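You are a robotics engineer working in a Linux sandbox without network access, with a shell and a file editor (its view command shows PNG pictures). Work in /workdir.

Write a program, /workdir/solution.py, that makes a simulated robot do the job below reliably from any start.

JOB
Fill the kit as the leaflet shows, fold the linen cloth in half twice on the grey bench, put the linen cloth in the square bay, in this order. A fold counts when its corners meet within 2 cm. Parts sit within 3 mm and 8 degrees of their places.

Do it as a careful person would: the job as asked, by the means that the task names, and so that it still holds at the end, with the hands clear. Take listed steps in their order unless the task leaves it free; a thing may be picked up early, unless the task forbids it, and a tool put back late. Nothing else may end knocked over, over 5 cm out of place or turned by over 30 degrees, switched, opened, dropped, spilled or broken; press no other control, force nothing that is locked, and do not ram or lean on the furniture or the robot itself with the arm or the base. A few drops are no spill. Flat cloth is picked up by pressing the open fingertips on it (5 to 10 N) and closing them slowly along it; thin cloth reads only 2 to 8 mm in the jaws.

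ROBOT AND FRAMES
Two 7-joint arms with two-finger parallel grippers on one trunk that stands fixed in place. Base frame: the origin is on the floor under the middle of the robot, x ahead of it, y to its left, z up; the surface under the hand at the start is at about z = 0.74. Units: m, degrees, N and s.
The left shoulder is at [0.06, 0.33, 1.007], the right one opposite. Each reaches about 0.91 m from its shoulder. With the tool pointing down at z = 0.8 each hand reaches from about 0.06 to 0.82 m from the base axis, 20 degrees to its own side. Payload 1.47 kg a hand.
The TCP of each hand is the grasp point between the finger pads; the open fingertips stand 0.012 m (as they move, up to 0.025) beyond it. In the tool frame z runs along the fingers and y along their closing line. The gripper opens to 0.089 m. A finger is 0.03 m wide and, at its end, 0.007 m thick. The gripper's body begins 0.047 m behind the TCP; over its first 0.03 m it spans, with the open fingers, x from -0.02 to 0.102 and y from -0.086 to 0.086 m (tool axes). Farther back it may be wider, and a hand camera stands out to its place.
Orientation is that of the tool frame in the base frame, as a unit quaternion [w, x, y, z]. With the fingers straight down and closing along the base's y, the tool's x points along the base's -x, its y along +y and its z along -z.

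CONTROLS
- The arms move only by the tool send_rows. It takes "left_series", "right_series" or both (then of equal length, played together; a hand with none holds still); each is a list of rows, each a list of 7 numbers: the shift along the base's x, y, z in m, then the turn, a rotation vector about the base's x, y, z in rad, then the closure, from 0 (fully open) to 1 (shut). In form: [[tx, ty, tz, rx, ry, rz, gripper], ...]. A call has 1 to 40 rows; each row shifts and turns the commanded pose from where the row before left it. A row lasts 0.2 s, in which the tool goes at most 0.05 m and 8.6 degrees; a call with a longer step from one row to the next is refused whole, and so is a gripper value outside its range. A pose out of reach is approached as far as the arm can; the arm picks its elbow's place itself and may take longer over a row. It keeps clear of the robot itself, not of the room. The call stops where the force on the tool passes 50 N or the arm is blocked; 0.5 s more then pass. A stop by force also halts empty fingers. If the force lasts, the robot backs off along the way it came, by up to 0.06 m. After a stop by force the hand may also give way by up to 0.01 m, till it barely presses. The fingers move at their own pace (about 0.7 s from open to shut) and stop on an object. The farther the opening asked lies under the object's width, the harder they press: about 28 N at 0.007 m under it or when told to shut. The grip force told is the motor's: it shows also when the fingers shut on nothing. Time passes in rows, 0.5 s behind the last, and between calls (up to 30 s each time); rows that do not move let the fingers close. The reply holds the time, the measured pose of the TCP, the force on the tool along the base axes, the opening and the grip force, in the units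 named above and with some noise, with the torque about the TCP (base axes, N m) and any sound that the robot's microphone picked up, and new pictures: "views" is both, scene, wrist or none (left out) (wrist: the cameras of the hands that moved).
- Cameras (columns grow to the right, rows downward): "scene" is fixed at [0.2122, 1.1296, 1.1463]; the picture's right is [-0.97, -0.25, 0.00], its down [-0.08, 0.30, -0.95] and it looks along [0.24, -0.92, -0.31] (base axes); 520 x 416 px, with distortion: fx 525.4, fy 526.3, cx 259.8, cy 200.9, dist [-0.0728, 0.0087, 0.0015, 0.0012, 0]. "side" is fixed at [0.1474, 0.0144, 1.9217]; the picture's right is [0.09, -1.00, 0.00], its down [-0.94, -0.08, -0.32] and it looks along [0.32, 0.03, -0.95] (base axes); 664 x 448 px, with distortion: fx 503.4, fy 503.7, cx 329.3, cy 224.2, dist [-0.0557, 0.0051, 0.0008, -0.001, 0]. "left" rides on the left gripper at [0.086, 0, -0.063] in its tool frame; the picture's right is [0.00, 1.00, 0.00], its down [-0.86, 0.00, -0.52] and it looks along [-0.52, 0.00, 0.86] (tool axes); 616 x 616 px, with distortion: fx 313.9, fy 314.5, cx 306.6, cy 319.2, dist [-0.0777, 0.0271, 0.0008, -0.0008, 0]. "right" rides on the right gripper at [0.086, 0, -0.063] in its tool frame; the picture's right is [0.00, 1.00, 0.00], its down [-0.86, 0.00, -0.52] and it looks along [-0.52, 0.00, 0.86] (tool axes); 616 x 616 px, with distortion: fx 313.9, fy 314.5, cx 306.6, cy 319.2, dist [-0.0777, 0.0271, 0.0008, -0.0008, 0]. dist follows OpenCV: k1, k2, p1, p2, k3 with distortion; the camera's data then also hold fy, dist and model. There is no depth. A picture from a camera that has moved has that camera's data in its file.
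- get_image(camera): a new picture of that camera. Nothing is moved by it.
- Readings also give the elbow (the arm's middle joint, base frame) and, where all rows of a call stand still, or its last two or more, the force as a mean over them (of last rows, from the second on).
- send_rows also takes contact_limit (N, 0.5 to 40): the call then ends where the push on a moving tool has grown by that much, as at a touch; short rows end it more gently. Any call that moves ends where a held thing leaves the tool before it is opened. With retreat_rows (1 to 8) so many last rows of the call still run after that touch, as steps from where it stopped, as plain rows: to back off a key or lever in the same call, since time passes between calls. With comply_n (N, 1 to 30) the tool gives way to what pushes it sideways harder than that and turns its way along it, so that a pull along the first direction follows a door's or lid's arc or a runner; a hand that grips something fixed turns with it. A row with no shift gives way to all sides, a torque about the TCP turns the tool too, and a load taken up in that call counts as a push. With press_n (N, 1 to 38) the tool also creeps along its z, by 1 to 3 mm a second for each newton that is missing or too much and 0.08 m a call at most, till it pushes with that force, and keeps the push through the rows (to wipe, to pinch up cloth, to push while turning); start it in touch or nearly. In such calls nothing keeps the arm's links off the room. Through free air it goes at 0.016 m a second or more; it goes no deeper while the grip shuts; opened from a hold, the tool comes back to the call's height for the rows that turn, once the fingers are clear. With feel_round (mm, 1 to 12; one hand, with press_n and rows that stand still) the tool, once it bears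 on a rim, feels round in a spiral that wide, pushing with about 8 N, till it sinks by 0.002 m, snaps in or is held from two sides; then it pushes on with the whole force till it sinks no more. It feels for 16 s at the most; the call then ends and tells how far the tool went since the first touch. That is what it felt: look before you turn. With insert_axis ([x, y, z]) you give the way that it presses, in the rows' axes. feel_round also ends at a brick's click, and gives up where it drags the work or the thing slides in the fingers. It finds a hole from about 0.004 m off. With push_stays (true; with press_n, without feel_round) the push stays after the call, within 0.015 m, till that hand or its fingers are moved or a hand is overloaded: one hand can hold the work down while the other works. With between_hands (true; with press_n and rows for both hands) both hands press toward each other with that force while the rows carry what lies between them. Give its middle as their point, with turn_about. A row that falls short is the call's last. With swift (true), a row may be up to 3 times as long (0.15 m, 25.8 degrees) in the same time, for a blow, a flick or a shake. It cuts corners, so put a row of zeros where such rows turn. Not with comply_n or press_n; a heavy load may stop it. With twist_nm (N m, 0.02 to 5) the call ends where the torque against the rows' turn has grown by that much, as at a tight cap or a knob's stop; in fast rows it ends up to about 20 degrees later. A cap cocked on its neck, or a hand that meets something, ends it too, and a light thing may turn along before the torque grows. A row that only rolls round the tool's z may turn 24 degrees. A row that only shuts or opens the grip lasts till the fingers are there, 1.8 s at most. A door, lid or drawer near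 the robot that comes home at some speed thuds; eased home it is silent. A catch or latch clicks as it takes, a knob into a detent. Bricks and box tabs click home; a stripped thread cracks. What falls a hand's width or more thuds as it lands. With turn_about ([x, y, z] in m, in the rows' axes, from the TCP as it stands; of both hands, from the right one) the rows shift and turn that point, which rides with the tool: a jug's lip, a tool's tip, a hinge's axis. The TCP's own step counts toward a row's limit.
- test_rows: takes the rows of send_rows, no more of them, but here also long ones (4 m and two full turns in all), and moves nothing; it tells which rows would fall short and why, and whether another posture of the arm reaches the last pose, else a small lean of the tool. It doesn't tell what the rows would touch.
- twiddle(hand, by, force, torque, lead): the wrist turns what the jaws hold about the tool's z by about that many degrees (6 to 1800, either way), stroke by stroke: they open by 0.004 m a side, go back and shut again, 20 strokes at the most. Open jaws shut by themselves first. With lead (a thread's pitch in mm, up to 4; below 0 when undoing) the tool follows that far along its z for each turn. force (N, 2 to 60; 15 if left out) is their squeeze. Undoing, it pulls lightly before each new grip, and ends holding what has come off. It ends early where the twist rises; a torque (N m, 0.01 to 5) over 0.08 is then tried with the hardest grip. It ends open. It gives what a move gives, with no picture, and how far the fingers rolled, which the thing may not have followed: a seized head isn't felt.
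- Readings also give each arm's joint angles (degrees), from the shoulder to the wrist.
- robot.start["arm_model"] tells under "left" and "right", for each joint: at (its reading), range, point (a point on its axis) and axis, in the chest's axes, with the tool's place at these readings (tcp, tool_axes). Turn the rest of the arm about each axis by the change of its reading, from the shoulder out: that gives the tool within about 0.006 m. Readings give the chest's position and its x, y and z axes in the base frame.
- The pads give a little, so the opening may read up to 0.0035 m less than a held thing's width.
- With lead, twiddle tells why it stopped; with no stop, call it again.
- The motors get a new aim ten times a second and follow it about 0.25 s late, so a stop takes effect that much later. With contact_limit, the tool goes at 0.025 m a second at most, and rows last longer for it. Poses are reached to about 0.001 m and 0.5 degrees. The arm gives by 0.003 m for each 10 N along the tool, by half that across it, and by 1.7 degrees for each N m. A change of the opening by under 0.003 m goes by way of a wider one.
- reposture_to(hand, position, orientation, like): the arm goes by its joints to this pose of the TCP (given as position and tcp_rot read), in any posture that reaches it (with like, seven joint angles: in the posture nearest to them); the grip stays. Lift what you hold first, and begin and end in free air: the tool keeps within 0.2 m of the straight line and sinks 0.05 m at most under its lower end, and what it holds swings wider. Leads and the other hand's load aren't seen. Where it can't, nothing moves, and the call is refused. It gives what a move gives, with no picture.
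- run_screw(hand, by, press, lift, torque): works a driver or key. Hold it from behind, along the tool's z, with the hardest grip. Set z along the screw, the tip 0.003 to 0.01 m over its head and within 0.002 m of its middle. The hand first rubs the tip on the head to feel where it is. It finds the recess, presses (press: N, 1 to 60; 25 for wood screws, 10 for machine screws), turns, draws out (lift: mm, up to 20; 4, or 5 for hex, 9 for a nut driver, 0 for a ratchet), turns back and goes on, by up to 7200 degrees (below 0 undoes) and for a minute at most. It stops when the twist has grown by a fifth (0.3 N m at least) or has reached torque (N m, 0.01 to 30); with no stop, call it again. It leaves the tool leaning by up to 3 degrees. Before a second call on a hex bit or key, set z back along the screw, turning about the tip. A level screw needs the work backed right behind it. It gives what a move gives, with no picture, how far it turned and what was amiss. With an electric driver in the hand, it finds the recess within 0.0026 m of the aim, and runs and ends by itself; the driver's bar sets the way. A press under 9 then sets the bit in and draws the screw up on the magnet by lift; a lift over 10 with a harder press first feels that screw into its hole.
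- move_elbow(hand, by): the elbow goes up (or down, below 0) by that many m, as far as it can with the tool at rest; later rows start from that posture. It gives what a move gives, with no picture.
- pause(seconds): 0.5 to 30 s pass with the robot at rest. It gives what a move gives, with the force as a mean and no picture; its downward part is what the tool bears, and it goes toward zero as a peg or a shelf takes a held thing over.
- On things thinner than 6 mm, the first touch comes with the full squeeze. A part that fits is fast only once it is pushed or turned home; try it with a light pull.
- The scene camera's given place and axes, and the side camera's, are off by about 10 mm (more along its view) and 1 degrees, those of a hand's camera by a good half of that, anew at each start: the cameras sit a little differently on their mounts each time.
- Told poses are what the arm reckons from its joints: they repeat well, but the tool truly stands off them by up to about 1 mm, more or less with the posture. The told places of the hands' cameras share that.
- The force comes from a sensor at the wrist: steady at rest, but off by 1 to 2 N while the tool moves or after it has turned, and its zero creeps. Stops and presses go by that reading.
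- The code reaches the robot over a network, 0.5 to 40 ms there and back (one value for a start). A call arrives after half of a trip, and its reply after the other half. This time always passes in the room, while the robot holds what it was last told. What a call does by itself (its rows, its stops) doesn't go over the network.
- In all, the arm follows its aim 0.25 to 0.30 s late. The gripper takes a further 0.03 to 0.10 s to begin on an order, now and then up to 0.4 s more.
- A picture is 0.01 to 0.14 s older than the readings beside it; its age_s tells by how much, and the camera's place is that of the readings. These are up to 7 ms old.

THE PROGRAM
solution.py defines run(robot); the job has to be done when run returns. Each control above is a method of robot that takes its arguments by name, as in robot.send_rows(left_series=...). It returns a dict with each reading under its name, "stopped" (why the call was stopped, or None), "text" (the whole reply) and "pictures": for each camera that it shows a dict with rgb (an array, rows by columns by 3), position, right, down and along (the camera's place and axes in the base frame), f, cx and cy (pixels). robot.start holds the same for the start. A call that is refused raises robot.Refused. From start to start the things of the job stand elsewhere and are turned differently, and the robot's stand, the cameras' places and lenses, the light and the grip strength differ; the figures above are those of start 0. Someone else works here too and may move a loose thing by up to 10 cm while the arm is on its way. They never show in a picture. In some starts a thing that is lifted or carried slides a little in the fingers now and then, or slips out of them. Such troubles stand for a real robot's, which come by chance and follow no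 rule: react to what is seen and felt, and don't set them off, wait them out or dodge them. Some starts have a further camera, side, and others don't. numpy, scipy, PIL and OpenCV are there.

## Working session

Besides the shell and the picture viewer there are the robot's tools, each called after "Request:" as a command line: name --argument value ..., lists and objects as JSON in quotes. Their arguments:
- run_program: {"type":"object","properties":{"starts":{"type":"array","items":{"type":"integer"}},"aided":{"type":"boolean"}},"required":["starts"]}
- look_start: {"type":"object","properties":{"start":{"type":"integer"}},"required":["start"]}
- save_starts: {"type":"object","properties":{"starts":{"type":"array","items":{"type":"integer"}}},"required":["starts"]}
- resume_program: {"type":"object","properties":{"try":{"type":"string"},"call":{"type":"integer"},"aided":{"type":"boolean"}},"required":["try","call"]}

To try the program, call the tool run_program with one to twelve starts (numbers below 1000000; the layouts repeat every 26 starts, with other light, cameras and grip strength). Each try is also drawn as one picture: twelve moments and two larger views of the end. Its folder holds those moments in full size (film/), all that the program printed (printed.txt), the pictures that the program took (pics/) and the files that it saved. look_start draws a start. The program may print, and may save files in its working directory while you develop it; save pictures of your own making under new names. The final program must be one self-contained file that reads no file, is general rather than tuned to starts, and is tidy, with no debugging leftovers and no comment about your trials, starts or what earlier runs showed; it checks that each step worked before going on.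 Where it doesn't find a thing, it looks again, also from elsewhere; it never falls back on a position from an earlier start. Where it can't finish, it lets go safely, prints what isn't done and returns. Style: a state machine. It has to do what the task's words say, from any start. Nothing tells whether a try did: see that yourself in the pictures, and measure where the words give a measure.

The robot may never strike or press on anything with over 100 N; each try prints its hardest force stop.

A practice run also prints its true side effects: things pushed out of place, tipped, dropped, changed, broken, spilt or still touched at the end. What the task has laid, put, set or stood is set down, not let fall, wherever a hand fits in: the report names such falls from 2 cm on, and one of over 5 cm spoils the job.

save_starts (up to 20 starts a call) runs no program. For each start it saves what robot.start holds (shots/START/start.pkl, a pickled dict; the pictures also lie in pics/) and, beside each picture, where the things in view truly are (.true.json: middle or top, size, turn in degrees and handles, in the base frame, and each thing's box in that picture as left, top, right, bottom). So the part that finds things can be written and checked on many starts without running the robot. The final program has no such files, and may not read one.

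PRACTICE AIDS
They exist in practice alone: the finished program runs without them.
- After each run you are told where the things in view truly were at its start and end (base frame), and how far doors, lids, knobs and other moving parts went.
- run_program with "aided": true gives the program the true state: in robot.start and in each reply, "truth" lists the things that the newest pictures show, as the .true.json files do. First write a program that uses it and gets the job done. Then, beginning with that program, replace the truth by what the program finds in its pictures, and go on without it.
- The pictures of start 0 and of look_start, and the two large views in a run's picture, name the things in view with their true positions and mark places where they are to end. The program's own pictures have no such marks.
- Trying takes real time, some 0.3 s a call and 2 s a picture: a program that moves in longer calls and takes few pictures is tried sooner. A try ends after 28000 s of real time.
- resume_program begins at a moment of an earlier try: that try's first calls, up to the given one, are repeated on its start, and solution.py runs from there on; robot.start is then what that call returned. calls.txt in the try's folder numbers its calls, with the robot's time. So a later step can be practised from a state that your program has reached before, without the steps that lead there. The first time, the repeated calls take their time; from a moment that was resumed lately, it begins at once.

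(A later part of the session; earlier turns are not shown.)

View /workdir/v/a.png

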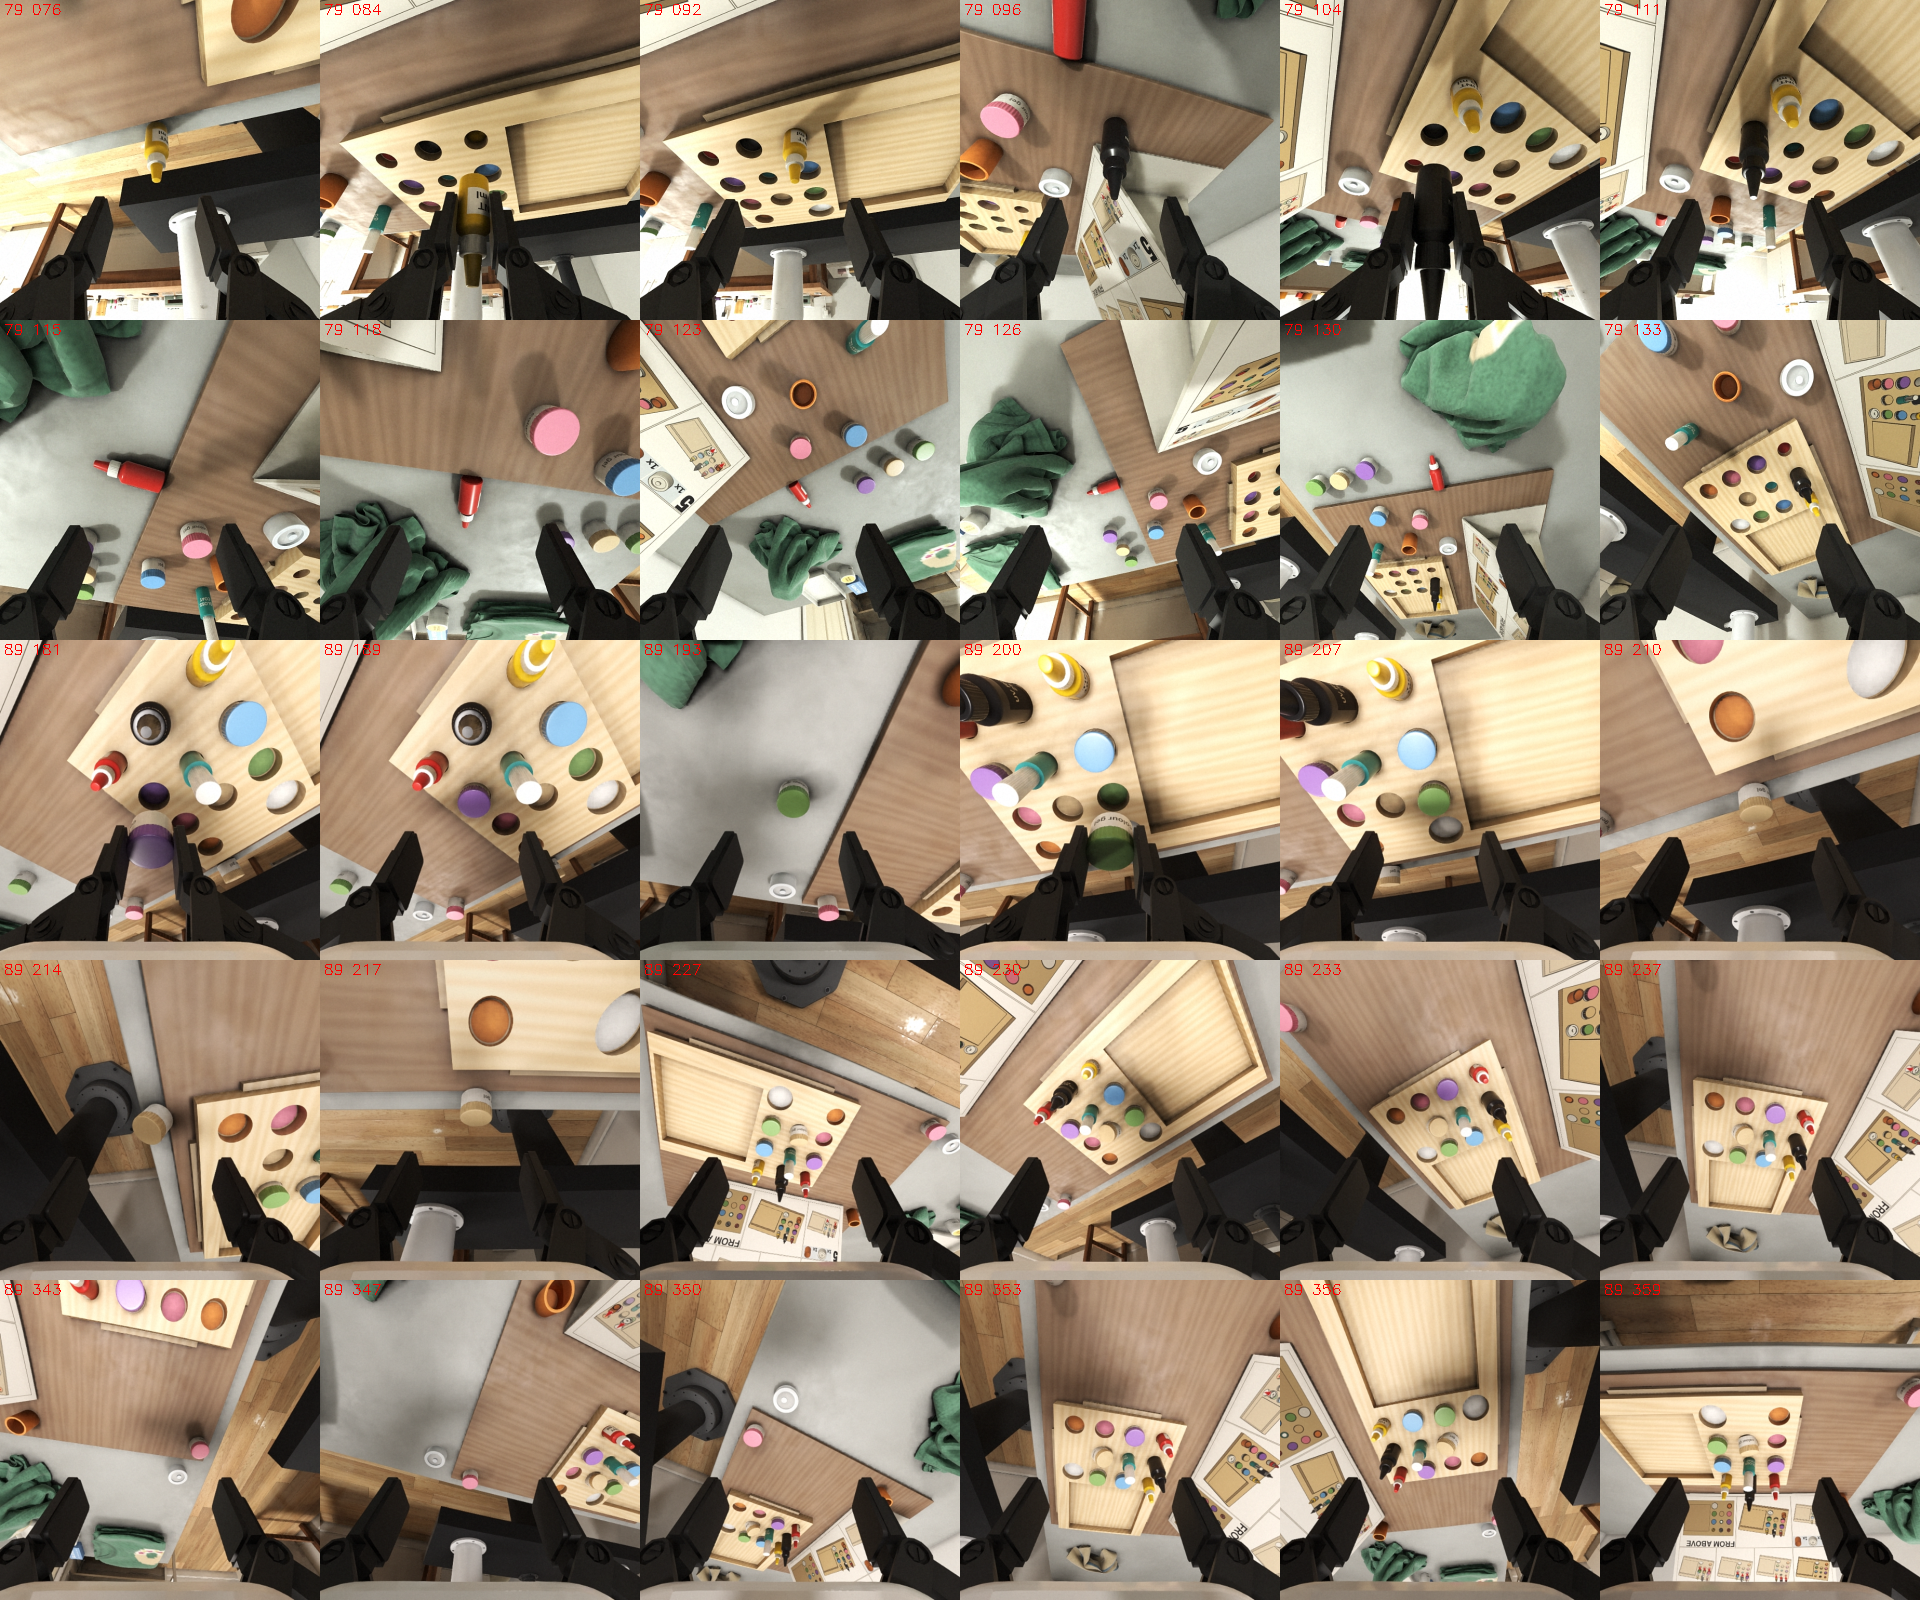

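View /workdir/v/b.png

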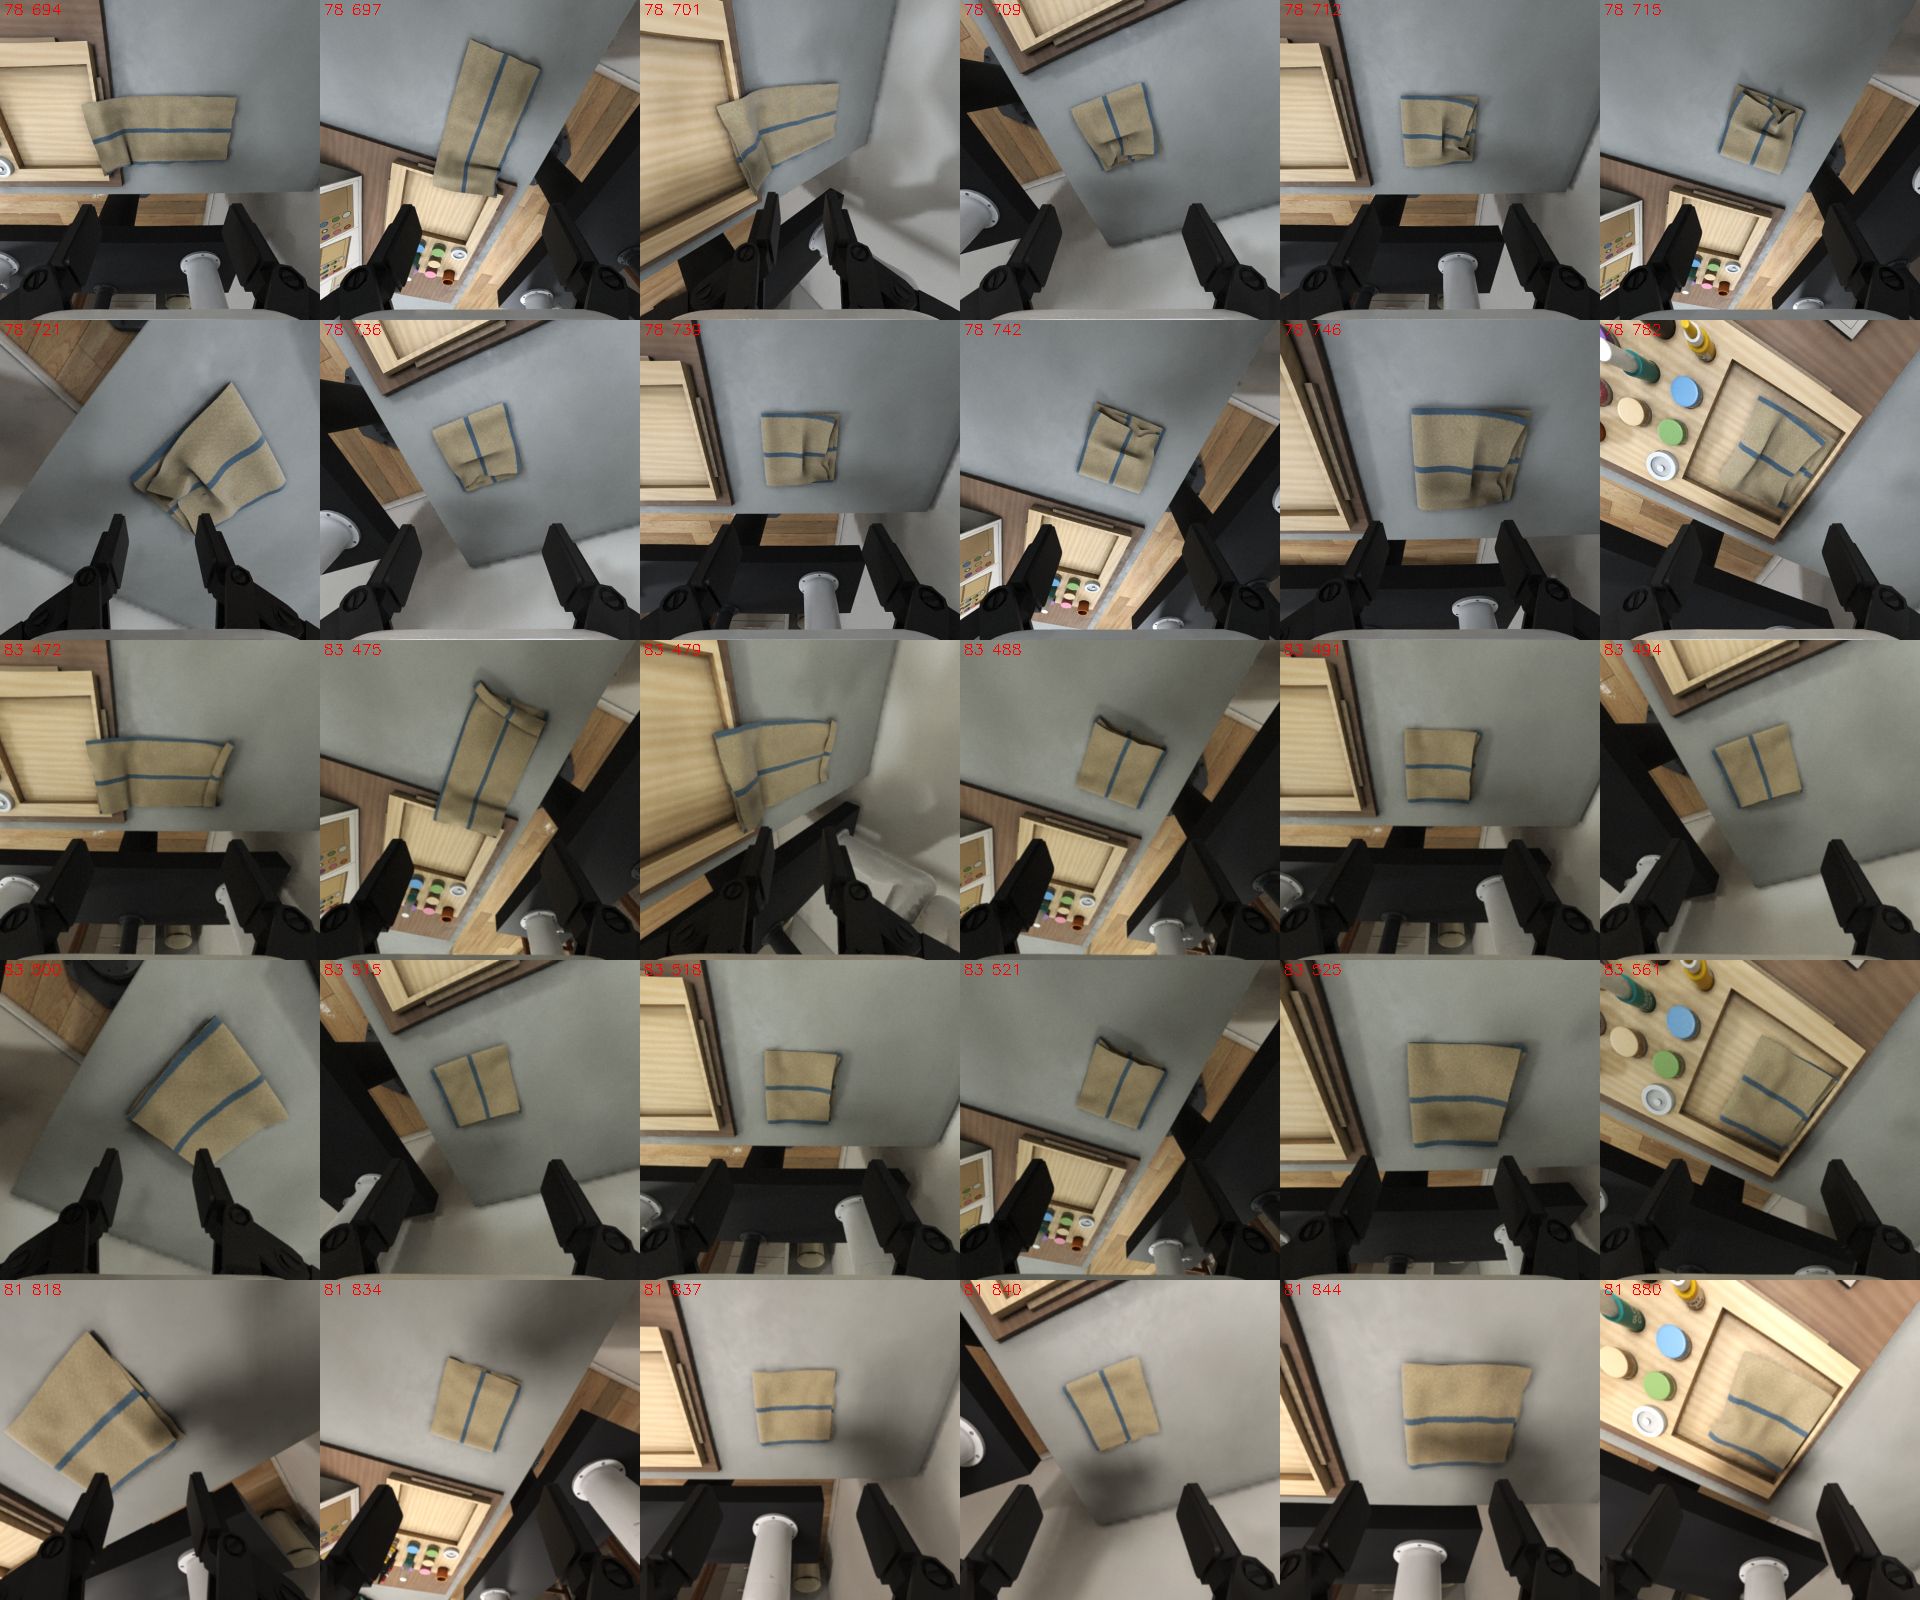

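```bash
cd /workdir; cat src/e_parts.py; cat src/z_job.py
```

```text
# --------------------------------------------------------------------------
# Finding the parts
# --------------------------------------------------------------------------

STILL_THERE_SCORE = 0.4
SEEN_SCORE = 0.52
SURE_SCORE = 0.65
SIDE, END, DISC = range(3)


@dataclass
class Placement:
    """A part with the middle and the direction of its axis."""
    part: Part
    middle: np.ndarray
    axis: np.ndarray
    score: float = 0.0

    @property
    def tilt(self):
        return angle_between(self.axis, UP)

    def at_height(self, height):
        return self.middle + (height - self.part.shape.height / 2) * self.axis

    def core(self):
        return self.at_height(np.linspace(0.2, 0.8, 5)[:, None] * self.part.shape.height)

    def skin(self):
        return skin(self.part.shape, self.middle, self.axis)


def likeness(tone, hue):
    """How well tones fit a hue, from 0 to 1."""
    brightness, colour = tone[..., 0], tone[..., 1:]
    if hue == "black":
        return ramp(brightness, -0.6, -1.05) * ramp(norm(colour - (0.2, -0.3)), 0.75, 0.45)
    if hue == "white":
        return ramp(brightness, -0.6, -0.1) * ramp(norm(colour), 0.45, 0.25)
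    if hue == "pale":
        return ramp(brightness, -1.2, -0.7) * ramp(norm(colour), 0.9, 0.5)
    along = colour @ unit(hue)
    across = abs(colour @ unit((-hue[1], hue[0])))
    return ramp(along / norm(hue), 0.2, 0.5) * ramp(across - 0.12 * along * (1.0 + np.minimum(along, 1.5)), 0.16, 0.0)


def crosswise(axes):
    first = unit(np.cross(axes, [0.37, 0.84, 0.4]))
    return first, np.cross(axes, first)


def skin(shape, middles, axes):
    """Points all over the surface of a part."""
    rings = np.array([(height, radius) for low, wide, high, narrow, _ in shape.bands for height, radius in
                      np.linspace((low, wide), (high, narrow), 2 + int((high - low) / 8))]) / 1000.0
    first, second = crosswise(axes)
    local = (circle(16)[:, None] * rings[:, 1, None] + UP * (rings[:, 0, None] - shape.height / 2)).reshape(-1, 3)
    return middles[..., None, :] + local @ np.stack([first, second, axes], -2)


@lru_cache(maxsize=None)
def outline_pattern(shape):
    """For each point of a part's outline: kind, height, radius, angle, its band's middle height, finish."""
    rows = []
    for low, wide, high, narrow, finish in shape.bands:
        count = max(2, int((high - low) / 4))
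        for share, angle in itertools.product((np.arange(count) + 0.5) / count, (-90, 90)):
            rows.append((SIDE, low + share * (high - low), wide + share * (narrow - wide), angle, (low + high) / 2, finish))
        for height, radius in ((low, wide), (high, narrow)):
            rows += [(END, height, radius, angle, (low + high) / 2, finish)
                     for angle in np.linspace(-90, 90, 2 + int(radius / 1.6))[1:-1]]
    for height, radius, finish in shape.discs:
        rows += [(DISC, height, radius, angle, height, finish) for angle in np.arange(0, 360, 240 / radius)]
    kind, height, radius, angle, band, finish = np.array(rows).T
    half = shape.height / 2
    return kind, height / 1000 - half, radius / 1000, np.radians(angle), band / 1000 - half, finish


@lru_cache(maxsize=None)
def edge_table(shape):
    """Which points of the outline are edges, for sines of the viewing elevation from -1 to 1."""
    kind, height, radius, angle, band, finish = (column[:, None] for column in outline_pattern(shape))
    rings = np.vstack([np.linspace((low, wide, (low + high) / 2, look), (high, narrow, (low + high) / 2, look), 30)
                       for low, wide, high, narrow, look in shape.bands])
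    ring_height, ring_band = rings[:, [0, 2]].T / 1000.0 - shape.height / 2
    ring_radius, table = rings[:, 1] / 1000.0, []
    for up in np.linspace(-1.0, 1.0, 41):
        toward = np.where(kind == END, -np.sign(height - band) * np.sign(up), 1.0) * np.cos(angle) * radius
        along = ((height - ring_height) * np.sqrt(1.0 - up * up) - toward * up) / (ring_radius * abs(up) + 0.001)
        inside = (np.hypot(radius * np.sin(angle) / ring_radius, along) < 0.97) & (abs(ring_band - band) > 1e-6)
        covered = inside & ((rings[:, 3] == finish) | ((ring_band - band) * up > 0.0))
        table.append(np.where(kind[:, 0] == DISC, up > 0.2, ~covered.any(1)))
    return np.array(table)


def outline(shape, middles, axes, view):
    """Points of a part's outline in a view, one-pixel steps out of it, and which of them may show."""
    kind, height, radius, angle, band, _ = outline_pattern(shape)
    sight = (view.place - middles)[..., None, :]
    toward, axes = unit(sight), axes[..., None, :]
    from_above = np.sum(toward * axes, -1)
    front = unit(toward - from_above[..., None] * axes + 1e-9)
    flip = np.where(kind == END, -np.sign(height - band) * np.sign(from_above), 1.0)
    radial = (flip * np.cos(angle))[..., None] * front + np.sin(angle)[:, None] * np.cross(axes, front)
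    points = middles[..., None, :] + height[:, None] * axes + radius[:, None] * radial
    tangent = np.where((kind == SIDE)[:, None], axes, np.cross(axes, radial))
    outward = unit(np.cross(tangent, view.place - points))
    spread = (height - band)[:, None] * axes + radius[:, None] * radial
    outward *= (np.sign(np.sum(outward * spread, -1)) * norm(view.place - points) / view.focal[0])[..., None]
    shown = edge_table(shape)[np.round(20 * from_above[..., 0] + 20).astype(int)] & (view.sample(view.clear, points) > 0.99)
    return points, outward, shown


def edge_fit(part, inside, outside):
    """How well the tones on both sides fit the outline's points, which run along the last but one axis."""
    finish = outline_pattern(part.shape)[5]
    own, pale = likeness(inside, part.hue), likeness(inside, "pale")
    fits = np.select([finish == OWN, finish == PALE], [own, 0.8 * pale], np.maximum(own, 0.6 * pale))
    return fits * np.tanh(norm(inside - outside) / 0.2)


def pose_scores(part, middles, axes, views, slack):
    """Share of the outline that the pictures bear out within slack pixels, for many poses at once."""
    found, expected = 0.0, 0.25 * edge_table(part.shape).sum(1).mean()
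    for view in views:
        points, outward, shown = outline(part.shape, middles, axes, view)
        margin = unit(outward) * np.maximum(slack * norm(outward), 0.0008 * slack)[..., None]
        fits = edge_fit(part, view.sample(view.tones, points - margin), view.sample(view.tones, points + margin))
        found, expected = found + np.sum(fits * shown, -1), expected + np.sum(shown, -1)
    return found / expected


def edge_offsets(placement, view, reach):
    """The outline's points, their unit normals, the distance of the edge along each, and weights."""
    points, outward, shown = outline(placement.part.shape, placement.middle, placement.axis, view)
    steps = np.arange(-reach - 1.5, reach + 1.51, 0.5)
    pixels = view.project(points + steps[:, None, None] * outward)
    tone, colour = sample(view.tones, pixels), sample(view.smooth, pixels)
    slope = norm(colour[4:-2] - colour[2:-4])
    fits = edge_fit(placement.part, tone[:-6], tone[6:])
    merit = fits * np.sqrt(slope) * np.exp(-0.5 * (steps[3:-3, None] / reach) ** 2)
    best, index = merit.argmax(0), np.arange(len(points))
    near = slope * (abs(np.arange(len(slope))[:, None] - best) <= 2)
    near = np.clip(near - 0.7 * near.max(0), 0.0, None) + 1e-9
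    offsets = steps[3:-3] @ near / near.sum(0)
    return points, unit(outward), offsets * norm(outward), fits[best, index] * shown / norm(outward)


def refine(placement, views, shifts=np.eye(3), turns=np.eye(3), reaches=(5, 4, 3, 2, 2)):
    """Draw a placement onto the edges in the views, moving it only by the given shifts and turns."""
    placement = Placement(placement.part, placement.middle.copy(), placement.axis.copy())
    shifts, turns = np.reshape(shifts, (-1, 3)), np.reshape(turns, (-1, 3))
    for reach in reaches:
        points, normals, offsets, weights = map(np.concatenate, zip(*(edge_offsets(placement, v, reach) for v in views)))
        effect = np.hstack([normals @ shifts.T, np.cross(points - placement.middle, normals) @ turns.T / 0.02])
        step, trust = np.zeros(effect.shape[1]), weights
        for _ in range(4):
            step = np.linalg.solve((effect.T * trust) @ effect + 300.0 * np.eye(len(step)), (effect.T * trust) @ offsets)
            trust = weights / (1.0 + ((offsets - effect @ step) / (0.0002 * reach)) ** 2)
        placement.middle += step[:len(shifts)] @ shifts
        placement.axis = from_rotvec(step[len(shifts):] @ turns / 0.02) @ placement.axis
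    placement.score = float(pose_scores(placement.part, placement.middle, placement.axis, views, 1.5))
    return placement


def at_rest(shape, middles, axes, kit):
    """The same middles at the heights at which the parts touch what is under them."""
    points = skin(shape, middles, axes)
    return middles + UP * np.max(kit.surface(points) - points[..., 2], -1)[..., None]


def coloured_spots(part, views, grid):
    """The places of a grid at which the views best agree on a patch of the part's colour."""
    found, looks = 0.0, 0.0
    for view in views:
        size = 0.3 * part.shape.radius * view.focal[0] / (view.place[2] - RIM_Z)
        stands_out = ramp(norm(blur(view.tones, size) - cv2.blur(view.tones, (int(14 * size),) * 2)), 0.0, 0.4)
        evidence = np.dstack([blur(likeness(view.tones, part.hue) * view.clear, size) * stands_out, view.clear])
        seen = view.sample(evidence.astype(np.float32), grid)
        found, looks = found + np.sqrt(seen[..., 0]), looks + seen[..., 1]
    merit = found / (looks + 0.7)
    peaks = (merit == ndimage.maximum_filter(merit, (9, 9, 99))) & (merit > max(0.15, 0.4 * merit.max()))
    return grid[peaks][np.argsort(-merit[peaks])]


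def find_part(part, views, kit, around, radius, others, hints=()):
    """The best placement of a part near a place and clear of the others: standing, leaning, lying, or None."""
    def possible(fit):
        return kit.may_hold_parts(fit.middle, on_kit) and all(
            norm(other.core()[:, None] - fit.core()).min() > 0.016 for other in others)

    shape, steps = part.shape, np.arange(-radius, radius + 1e-6, 0.004)
    ground = level_grid(around[0] + steps, around[1] + steps, 0.0)
    ground[..., 2] = kit.surface(ground)
    on_kit = kit.surface(around, 0.06) > BOARD_Z
    ground[~kit.may_hold_parts(ground, on_kit), 2] = 9.0
    grid = ground[:, :, None] + np.arange(0.012, shape.spot / 1000.0 + 0.013, 0.006)[:, None] * UP
    shifts = level_grid(*[np.arange(-0.006, 0.0061, 0.003)] * 2, 0.0).reshape(-1, 1, 3)
    spots, fits = coloured_spots(part, views, grid), [settled(hint, views, kit) for hint in hints]
    for count, families in ((25, [UP[None]]), (8, [0.47 * circle(8) + 0.883 * UP, circle(24)])):
        guesses = []
        for spot, axes in itertools.product(spots[:count], families):
            axes = np.broadcast_to(axes, (len(shifts), *axes.shape))
            middles = at_rest(shape, spot + shifts + (shape.height / 2 - shape.spot / 1000.0) * axes, axes, kit)
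            scores = pose_scores(part, middles, axes, views, 2.5)
            best = np.unravel_index(scores.argmax(), scores.shape)
            guesses.append(Placement(part, middles[best], axes[best], scores[best]))
        guesses = sorted(filter(possible, guesses), key=lambda guess: -guess.score)[:3]
        fits += filter(possible, (settled(guess, views, kit) for guess in guesses))
        best = max(fits, key=lambda fit: fit.score, default=None)
        if best and best.score > SEEN_SCORE:
            spots = [best.at_height(shape.spot / 1000.0), *spots[:0 if best.score > SURE_SCORE else None]]
    return right_way_round(best, views) if best and best.score > SEEN_SCORE else None


def right_way_round(placement, views):
    """The beaker's outline does not tell its ends apart, but the open one is dark inside."""
    if placement.part.shape.discs != BEAKER.discs:
        return placement
    ring, votes = circle(16)[:, :2] @ np.array(crosswise(placement.axis)), 0.0
    for view in views:
        side = np.sign((view.place - placement.middle) @ placement.axis)
        end = placement.middle + side * placement.axis * BEAKER.height / 2
        rim, inside = (np.median(view.sample(view.tones, end + share * BEAKER.radius * ring)[:, 0]) for share in (0.9, 0.45))
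        votes += side * (rim - inside - 0.25) * ramp(abs(unit(view.place - end) @ placement.axis), 0.2, 0.6)
    return replace(placement, axis=-placement.axis) if votes < 0.0 else placement


def settled(guess, views, kit):
    """Refine a guess; a part that is nearly upright stands flat on what is under it."""
    fit = refine(guess, views)
    if fit.tilt < 12.0:
        foot = vec(fit.middle[:2], kit.surface(fit.middle))
        upright = Placement(fit.part, foot + UP * fit.part.shape.height / 2, UP)
        return refine(upright, views, np.eye(3)[:2], [], (3, 2, 2))
    fit.score -= 20.0 * max(0.0, abs(at_rest(fit.part.shape, fit.middle, fit.axis, kit)[2] - fit.middle[2]) - 0.004)
    if fit.tilt < 70.0 and np.ptp(kit.surface(fit.skin(), 0.002)) == 0.0:
        fit.score -= 0.15
    return fit


# --------------------------------------------------------------------------
# The job
# --------------------------------------------------------------------------

# For each hand: places (x, y, yaw) from which to look for the kit, and views (y on the kit, yaw) to calibrate by.
OVERLOOKS = {"left": ((0.42, 0.2, -200.0), (0.40, 0.05, -230.0), (0.45, 0.3, -160.0)),
             "right": ((0.45, 0.05, -150.0), (0.42, 0.15, -130.0), (0.45, -0.05, -170.0))}
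CALIBRATION_LOOKS = {"left": ((0.15, -110.0), (0.02, -190.0), (0.16, -200.0), (0.09, -290.0)),
                     "right": ((0.09, -50.0), (0.09, -130.0), (0.09, -210.0))}


class State(Enum):
    SIGHT_RIGHT = auto()
    SIGHT_LEFT = auto()
    NEXT_PART = auto()
    SEARCH_PARTS = auto()
    INSPECT_PART = auto()
    PICK_PART = auto()
    PUT_PART = auto()
    RECOVER_PART = auto()
    CHECK_KIT = auto()
    FIND_CLOTH = auto()
    OPEN_CLOTH = auto()
    DRAPE_CLOTH = auto()
    FLATTEN_CLOTH = auto()
    SQUARE_CLOTH = auto()
    FOLD_ONCE = auto()
    FOLD_TWICE = auto()
    SMOOTH_CLOTH = auto()
    STOW_CLOTH = auto()
    EVEN_EDGES = auto()
    CHECK_BAY = auto()
    RECOVER_CLOTH = auto()
    GIVE_UP = auto()
    END = auto()


# For each state: how often it may be entered (for each part), and what follows trouble in it.
RULES = {
    State.SIGHT_RIGHT: (6, State.SIGHT_RIGHT),
    State.SIGHT_LEFT: (6, State.SIGHT_LEFT),
    State.NEXT_PART: (99, State.RECOVER_PART),
    State.SEARCH_PARTS: (14, State.RECOVER_PART),
    State.INSPECT_PART: (12, State.RECOVER_PART),
    State.PICK_PART: (10, State.RECOVER_PART),
    State.PUT_PART: (10, State.RECOVER_PART),
    State.RECOVER_PART: (20, State.RECOVER_PART),
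    State.CHECK_KIT: (8, State.RECOVER_PART),
    State.FIND_CLOTH: (30, State.CHECK_BAY),
    State.OPEN_CLOTH: (30, State.RECOVER_CLOTH),
    State.DRAPE_CLOTH: (15, State.RECOVER_CLOTH),
    State.FLATTEN_CLOTH: (30, State.RECOVER_CLOTH),
    State.SQUARE_CLOTH: (20, State.RECOVER_CLOTH),
    State.FOLD_ONCE: (10, State.RECOVER_CLOTH),
    State.FOLD_TWICE: (12, State.RECOVER_CLOTH),
    State.SMOOTH_CLOTH: (10, State.RECOVER_CLOTH),
    State.STOW_CLOTH: (10, State.RECOVER_CLOTH),
    State.EVEN_EDGES: (10, State.CHECK_BAY),
    State.CHECK_BAY: (15, State.RECOVER_CLOTH),
    State.RECOVER_CLOTH: (25, State.RECOVER_CLOTH),
    State.GIVE_UP: (1, State.END),
}


class Job:
    """The state machine: each state is the method of its name and returns the next state."""

    def __init__(self, robot):
        self.rig = Rig(robot)
        self.filler = self.folder = self.part = None
        self.folds = self.openings = self.draws = 0
        self.stowed, self.kit_touched = False, True
        self.visits, self.tries, self.state = Counter(), Counter(), State.SIGHT_RIGHT

    def run(self):
        while self.state is not State.END:
            self.visits[self.state, self.part] += 1
            if self.visit > RULES[self.state][0]:
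                self.state = State.GIVE_UP
            try:
                self.state = getattr(self, self.state.name.lower())()
            except Trouble as trouble:
                print(f"{self.state.name}: {trouble}")
                self.state = RULES[self.state][1]

    @property
    def visit(self):
        return self.visits[self.state, self.part]

    def sight(self, hand):
        """Find the kit with a hand's camera, and calibrate that on the empty pockets."""
        x, y, yaw = OVERLOOKS[hand.side][(self.visit - 1) % 3]
        hand.travel(Way(vec(x, y, LOOK_Z), tool_frame(yaw, 12.0)))
        views = [hand.look()]
        score, kit, _ = match_pockets(views[0], LEAFLET, (x, y), 0.3)
        if score < 0.55:
            raise Trouble("the kit does not show")
        for y, yaw in CALIBRATION_LOOKS[hand.side]:
            hand.move(hand.within_reach(viewpoint(kit.at(0.0, y, RIM_Z), 0.25, yaw, 25.0)))
            views.append(hand.look())
        kit, hand.mount_error = calibrate(views, kit.at(0.0, 0.09, 0.0))
        hand.colour_cast = colour_cast(views, kit)
        return kit

    def sight_right(self):
        self.rig.left.travel(parked(self.rig.left, None))
        kit = self.sight(self.rig.right)
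        self.rig.right.travel(parked(self.rig.right, kit))
        return State.SIGHT_LEFT

    def sight_left(self):
        self.filler = Filler(self.rig.left, Scene(self.rig, self.sight(self.rig.left)))
        return State.NEXT_PART

    def next_part(self):
        placements = self.filler.scene.placements
        self.part = next((part for part in LEAFLET if part not in self.filler.seated), None)
        if self.part is None:
            return State.CHECK_KIT
        placement = placements.get(self.part)
        if placement is None or (len(placements) < len(LEAFLET) and self.visits[State.SEARCH_PARTS, self.part] < 3):
            return State.SEARCH_PARTS
        plain = placement.tilt < 1.0 and placement.score > SURE_SCORE and not self.visits[State.PICK_PART, self.part]
        return State.PICK_PART if plain else State.INSPECT_PART

    def search_parts(self):
        self.filler.survey()
        return State.NEXT_PART

    def inspect_part(self):
        self.filler.inspect(self.part)
        return State.NEXT_PART if self.part in self.filler.seated else State.PICK_PART

    def pick_part(self):
        self.kit_touched = True
        self.filler.pick(self.part)
        return State.PUT_PART

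    def put_part(self):
        self.filler.put()
        return State.NEXT_PART

    def recover_part(self):
        filler = self.filler
        filler.rise()
        if filler.grip and not filler.holds():
            filler.grip, filler.lost_at = None, filler.hand.position
        if not filler.grip:
            return State.NEXT_PART
        if self.visits[State.PUT_PART, self.part] % 2 == 0:
            filler.target = filler.parking(self.part)
        return State.PUT_PART

    def check_kit(self):
        """Look the kit over; what is in doubt gets a close look, and that settles it."""
        if self.kit_touched:
            complete, self.kit_touched = self.filler.check_kit(), False
            if not complete:
                return State.NEXT_PART
        self.filler.go(parked(self.rig.left, self.filler.kit))
        if self.stowed:
            return State.END
        self.folder = self.folder or Folder(self.rig, self.filler.scene)
        return State.FIND_CLOTH

    def find_cloth(self):
        """See how the cloth lies, and take the last step that it is ready for and that has tries left."""
        folder = self.folder
        folder.look()
        most_gap = 0.024 if self.tries else 0.017
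        most_skew = 0.005 + 0.003 * self.tries[State.SQUARE_CLOTH]
        for state, most, is_ready in ((State.SMOOTH_CLOTH, 1, self.folds == 2 and folder.is_folded_twice(0.019, 0.9)),
                                      (State.STOW_CLOTH, 3, self.folds == 2 and folder.is_folded_twice(0.015, 0.93)),
                                      (State.FOLD_TWICE, 2, self.folds > 0 and folder.strip() is not None),
                                      (State.FLATTEN_CLOTH, 3, most_gap < folder.worst_corner()[0] < 0.06),
                                      (State.SQUARE_CLOTH, 3, folder.is_open() and folder.skew()[0] > most_skew),
                                      (State.FOLD_ONCE, 2, folder.is_open())):
            if is_ready and self.tries[state] < most:
                self.tries[state] += 1
                return state
        self.folds, self.tries = 0, Counter()
        return State.OPEN_CLOTH

    def open_cloth(self):
        """Open the cloth by its likeliest edge, or draw that nearer if the left hand does not get it; else drape the cloth.

        Every third time, only a clear edge will do."""
        options = self.folder.edge_pinches(0.3 if self.openings % 3 == 2 else 0.02)
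        for pinches in () if self.folder.left_missed else options:
            plan = self.folder.plan_opening(pinches)
            if plan.course is not None:
                self.openings, self.draws = self.openings + 1, 0
                self.folder.open(plan)
                return State.FIND_CLOTH
        if options and self.draws < 2:
            self.draws += 1
            self.folder.draw_near(options[0][0])
            return State.FIND_CLOTH
        self.openings = self.draws = 0
        return State.DRAPE_CLOTH

    def drape_cloth(self):
        self.folder.drape_by_corner()
        return State.FIND_CLOTH

    def flatten_cloth(self):
        self.folder.flatten()
        return State.FIND_CLOTH

    def square_cloth(self):
        self.folder.square()
        return State.FIND_CLOTH

    def fold_once(self):
        self.folder.fold_once()
        self.folds = 1
        return State.FIND_CLOTH

    def fold_twice(self):
        self.folder.fold_twice()
        self.folds = 2
        return State.FIND_CLOTH

    def smooth_cloth(self):
        self.folder.smooth()
        return State.FIND_CLOTH

    def stow_cloth(self):
        self.folder.stow()
        return State.EVEN_EDGES

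    def even_edges(self):
        self.folder.even_edges()
        return State.CHECK_BAY

    def check_bay(self):
        packet = self.folder.look_into_bay()
        self.stowed = self.folds == 2 and self.folder.is_stowed(packet)
        if not self.stowed:
            self.folds = 0
            self.folder.drape(packet.middle, 0.0)
            return State.FIND_CLOTH
        self.rig.right.travel(parked(self.rig.right, self.folder.kit))
        self.kit_touched = True
        return State.CHECK_KIT

    def recover_cloth(self):
        self.folder.let_go()
        return State.FIND_CLOTH

    def give_up(self):
        seated = self.filler.seated if self.filler else set()
        undone = [f"the {part.name} in its pocket" for part in LEAFLET if part not in seated]
        undone += ["the first fold", "the second fold"][self.folds:] + ["the cloth in the bay"] * (not self.stowed)
        print("Not done: " + (", ".join(undone) or "the last look at the kit"))
        if self.filler and self.filler.grip:
            self.filler.set_down()
        if self.folder and not self.stowed:
            self.folder.let_go()
        return State.END


def run(robot):
    Job(robot).run()
```

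```bash
cd /workdir; cat src/g_filler.py
```

```text
# --------------------------------------------------------------------------
# Filling the kit
# --------------------------------------------------------------------------

SEARCH_AREAS = ((0.02, 0.33), (0.07, 0.42), (-0.04, 0.36), (0.0, 0.1), (0.02, 0.25), (0.0, -0.05))
MOST_TWIST = 65.0
LOOK_Z = 1.06
FREE_Z = 0.92


def standby(z=LOOK_Z):
    """Where the left hand is free of everything, between its two places of work."""
    return Way(vec(0.36, 0.2, z), tool_frame(-200.0))


def standing(part, foot):
    return Placement(part, foot + UP * part.shape.height / 2, UP)


class Filler:
    """The steps by which one hand brings a part into its pocket."""

    def __init__(self, hand, scene):
        self.hand, self.scene, self.kit = hand, scene, scene.kit
        self.grip, self.target, self.shunned = None, None, []
        self.seated, self.lost_at = set(), None
        self.areas = itertools.cycle(SEARCH_AREAS)

    def seat(self, part):
        return standing(part, self.kit.at(*part.pocket, SEAT_Z))

    def parking(self, part):
        """A free place in the bay, where a part can stand to be gripped anew."""
        others = self.scene.obstacles(without=part)
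        feet = [self.kit.at(*(vec(BAY_MIDDLE) + shift), FLOOR_Z) for shift in itertools.product((0, -0.04, 0.04), repeat=2)]
        return standing(part, max(feet, key=lambda foot: min(0.07, norm(others - foot).min())))

    def lose(self, part, place):
        self.scene.placements.pop(part, None)
        self.lost_at = place

    def go(self, goal):
        self.hand.move(*self.scene.route(self.hand, goal, self.grip))

    def untwist(self):
        """Rows wind the upper arm up bit by bit; unwind it high over the bench, before a joint comes to its end."""
        if abs(self.hand.reading("joint angles")[2]) > MOST_TWIST:
            with suppress(Trouble):
                self.go(standby(max(self.hand.position[2], FREE_Z)))
                self.hand.move(standby())
            self.hand.travel(standby())

    def look_from(self, ways):
        self.untwist()
        views = []
        for way in ways:
            way.closure = 0.0
            self.go(way)
            views.append(self.hand.look())
        return views

    def survey(self):
        """Look over an area from three sides and note where the missing parts are."""
        around = self.kit.at(*next(self.areas), BOARD_Z) if self.lost_at is None else vec(self.lost_at[:2], BOARD_Z)
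        self.lost_at, known = None, self.scene.placements
        views = self.look_from(self.scene.viewpoints(self.hand, around, 0.33, 3))
        for least in (SURE_SCORE, SEEN_SCORE):
            for part in LEAFLET:
                placement = None if part in known else find_part(part, views, self.kit, around, 0.24, known.values())
                if placement and placement.score > least:
                    known[part] = placement

    def check_seat(self, part, views):
        """Measure a part that should sit in its pocket, and note whether it does."""
        seat = self.seat(part)
        freedom = (np.eye(3), np.eye(3)) if len(views) > 1 else (np.eye(3)[:2], [])
        seen = right_way_round(refine(replace(seat, part=part.sunk), views, *freedom), views)
        self.seated.discard(part)
        if seen.score > STILL_THERE_SCORE and norm(seen.middle - seat.middle) < 0.004 and seen.tilt < 7.0:
            self.seated.add(part)
            self.scene.placements[part] = seat
        return part in self.seated

    def inspect(self, part):
        """Measure a part from close by; it is forgotten if it is no longer there."""
        known = self.scene.placements
        views = self.look_from(self.scene.viewpoints(self.hand, known[part].middle, 0.17, 2, part))
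        before = known.pop(part)
        if not self.check_seat(part, views):
            placement = find_part(part, views, self.kit, before.middle, 0.05, known.values(), [replace(before, part=part)])
            if placement is None:
                self.lose(part, before.middle)
                raise Trouble(f"the {part.name} is not where it was")
            known[part] = placement

    def check_neighbours(self, view, part):
        """Raise if a loose part that is in plain view no longer shows at its place."""
        for other in list(self.scene.placements.values()):
            rest = [p for p in self.scene.placements.values() if p is not other]
            sight = unit(view.place - other.middle)
            covered = any((p.middle - other.middle) @ sight > 0 and
                          norm(np.cross(p.skin() - other.middle, sight)).min() < 0.02 for p in rest)
            in_view = outline(other.part.shape, other.middle, other.axis, view)[2].mean() > 0.85
            if other.part != part and in_view and not covered and other.part not in self.seated:
                if refine(other, [view], np.eye(3)[:2], [], (6, 4, 3)).score < 0.7 * STILL_THERE_SCORE:
                    self.lose(other.part, other.middle)
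                    raise Trouble(f"the {other.part.name} has moved")

    def pick(self, part):
        hand, source, width = self.hand, self.scene.placements[part], 2 * part.shape.radius
        targets = [(0.0, self.seat(part))]
        if norm(source.middle - self.parking(part).middle) > 0.03 or source.tilt > 8.0:
            targets.append((4.0, self.parking(part)))
        grip, position, frame, opening, self.target = self.scene.plan_move(hand, source, targets, self.shunned)
        self.untwist()
        self.go(Way(position + APPROACH * UP, frame, closure_for(opening + 0.02)))
        view = hand.look()
        seen = refine(source, [view], np.eye(3)[:2], [], (6, 4, 3, 2))
        if seen.score < STILL_THERE_SCORE or norm(seen.middle - source.middle) > 0.004:
            self.shunned.append(frame)
            raise Trouble(f"the {part.name} has moved")
        self.check_neighbours(view, part)
        self.shunned.append(frame)
        position = position + seen.middle - source.middle
        hand.move(Way(position + APPROACH * UP, closure=closure_for(opening), rows=2))
        if hand.move(Way(position, step=0.01), contact_limit=6.0):
            raise Trouble(f"the fingers met something beside the {part.name}")
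        hand.move(Way(closure=closure_for(width - 0.003), rows=3), Way(closure=1.0))
        if not width - 0.006 < hand.opening < width + 0.003:
            hand.move(Way(closure=closure_for(opening), rows=3))
            raise Trouble(f"the fingers missed the {part.name}")
        self.grip, self.shunned = grip, []
        del self.scene.placements[part]
        hand.move(Way(position + 0.01 * UP, rows=2), Way(position + 0.04 * UP, rows=2))
        self.check_hold()

    def holds(self):
        return self.grip is not None and self.hand.opening > 0.5 * self.grip.part.shape.radius

    def check_hold(self):
        if not self.holds():
            raise Trouble(f"the {self.grip.part.name} slipped out")

    def hover(self):
        """Carry the held part over its target and measure the pockets anew; gives the pose in which it sits there."""
        hand, part = self.hand, self.grip.part
        _, position, frame, _ = self.scene.best_approach(hand, self.grip, self.target, [2 * part.shape.radius + RELEASE_GAP])
        if position is None:
            raise Trouble(f"no way to set the {part.name} down")
        self.go(Way(position + (APPROACH - 0.005) * UP, frame))
        self.check_hold()
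        view = hand.look()
        hidden = [self.grip.held(view.tool_position, view.tool_frame), *self.scene.placements.values()]
        return position + pocket_shift(view, [p for p in LEAFLET if p not in self.seated], self.kit, [p.skin() for p in hidden]), frame

    def put(self):
        """Set the held part down at its target; on a pocket's rim it feels round for the way in."""
        def is_down():
            return hand.position[2] < position[2] + 0.005

        hand, part = self.hand, self.grip.part
        into_pocket = np.allclose(self.target.middle, self.seat(part).middle)
        position, frame = self.hover()
        hand.move(Way(vec(position[:2], hand.position[2]), frame), Way(position + 0.02 * UP, step=0.015), Way())
        touched = hand.move(Way(position - 0.01 * UP, step=0.0025), contact_limit=4.0)
        for feeling in ({}, {"feel_round": 4.0}):
            if into_pocket and not is_down():
                hand.move(Way(rows=6), press_n=8.0, insert_axis=[0.0, 0.0, -1.0], **feeling)
        self.check_hold()
        if not touched or (into_pocket and not is_down()):
            raise Trouble(f"the {part.name} did not come down to its place")
        self.let_go()
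        if into_pocket and not self.check_seat(part, [hand.look()]):
            raise Trouble(f"the {part.name} does not show in its pocket")

    def let_go(self):
        hand, part = self.hand, self.grip.part
        hand.move(Way(closure=closure_for(2 * part.shape.radius + RELEASE_GAP)), Way(rows=2))
        self.scene.placements[part], self.grip = self.target, None
        hand.move(Way(hand.position + 0.02 * UP, step=0.01), Way(hand.position + APPROACH * UP, step=0.025),
                  Way(closure=0.2, rows=2))

    def set_down(self):
        """Stand the held part in the bay or, failing that, on whatever is below it."""
        self.target = self.parking(self.grip.part)
        with suppress(Trouble):
            self.put()
        if self.grip:
            with suppress(Trouble):
                self.hand.move(Way(vec(self.hand.position[:2], BENCH_Z), step=0.005), contact_limit=4.0)
            self.let_go()

    def rise(self):
        """Lift the hand straight out of whatever it is in."""
        if self.hand.position[2] < RIM_Z + 0.11:
            self.hand.move(Way(self.hand.position + 0.05 * UP, step=0.015))

    def check_kit(self):
        views = self.look_from(self.scene.viewpoints(self.hand, self.kit.at(0.0, 0.09, RIM_Z), 0.24, 3))
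        return all([self.check_seat(part, views) for part in LEAFLET])
```

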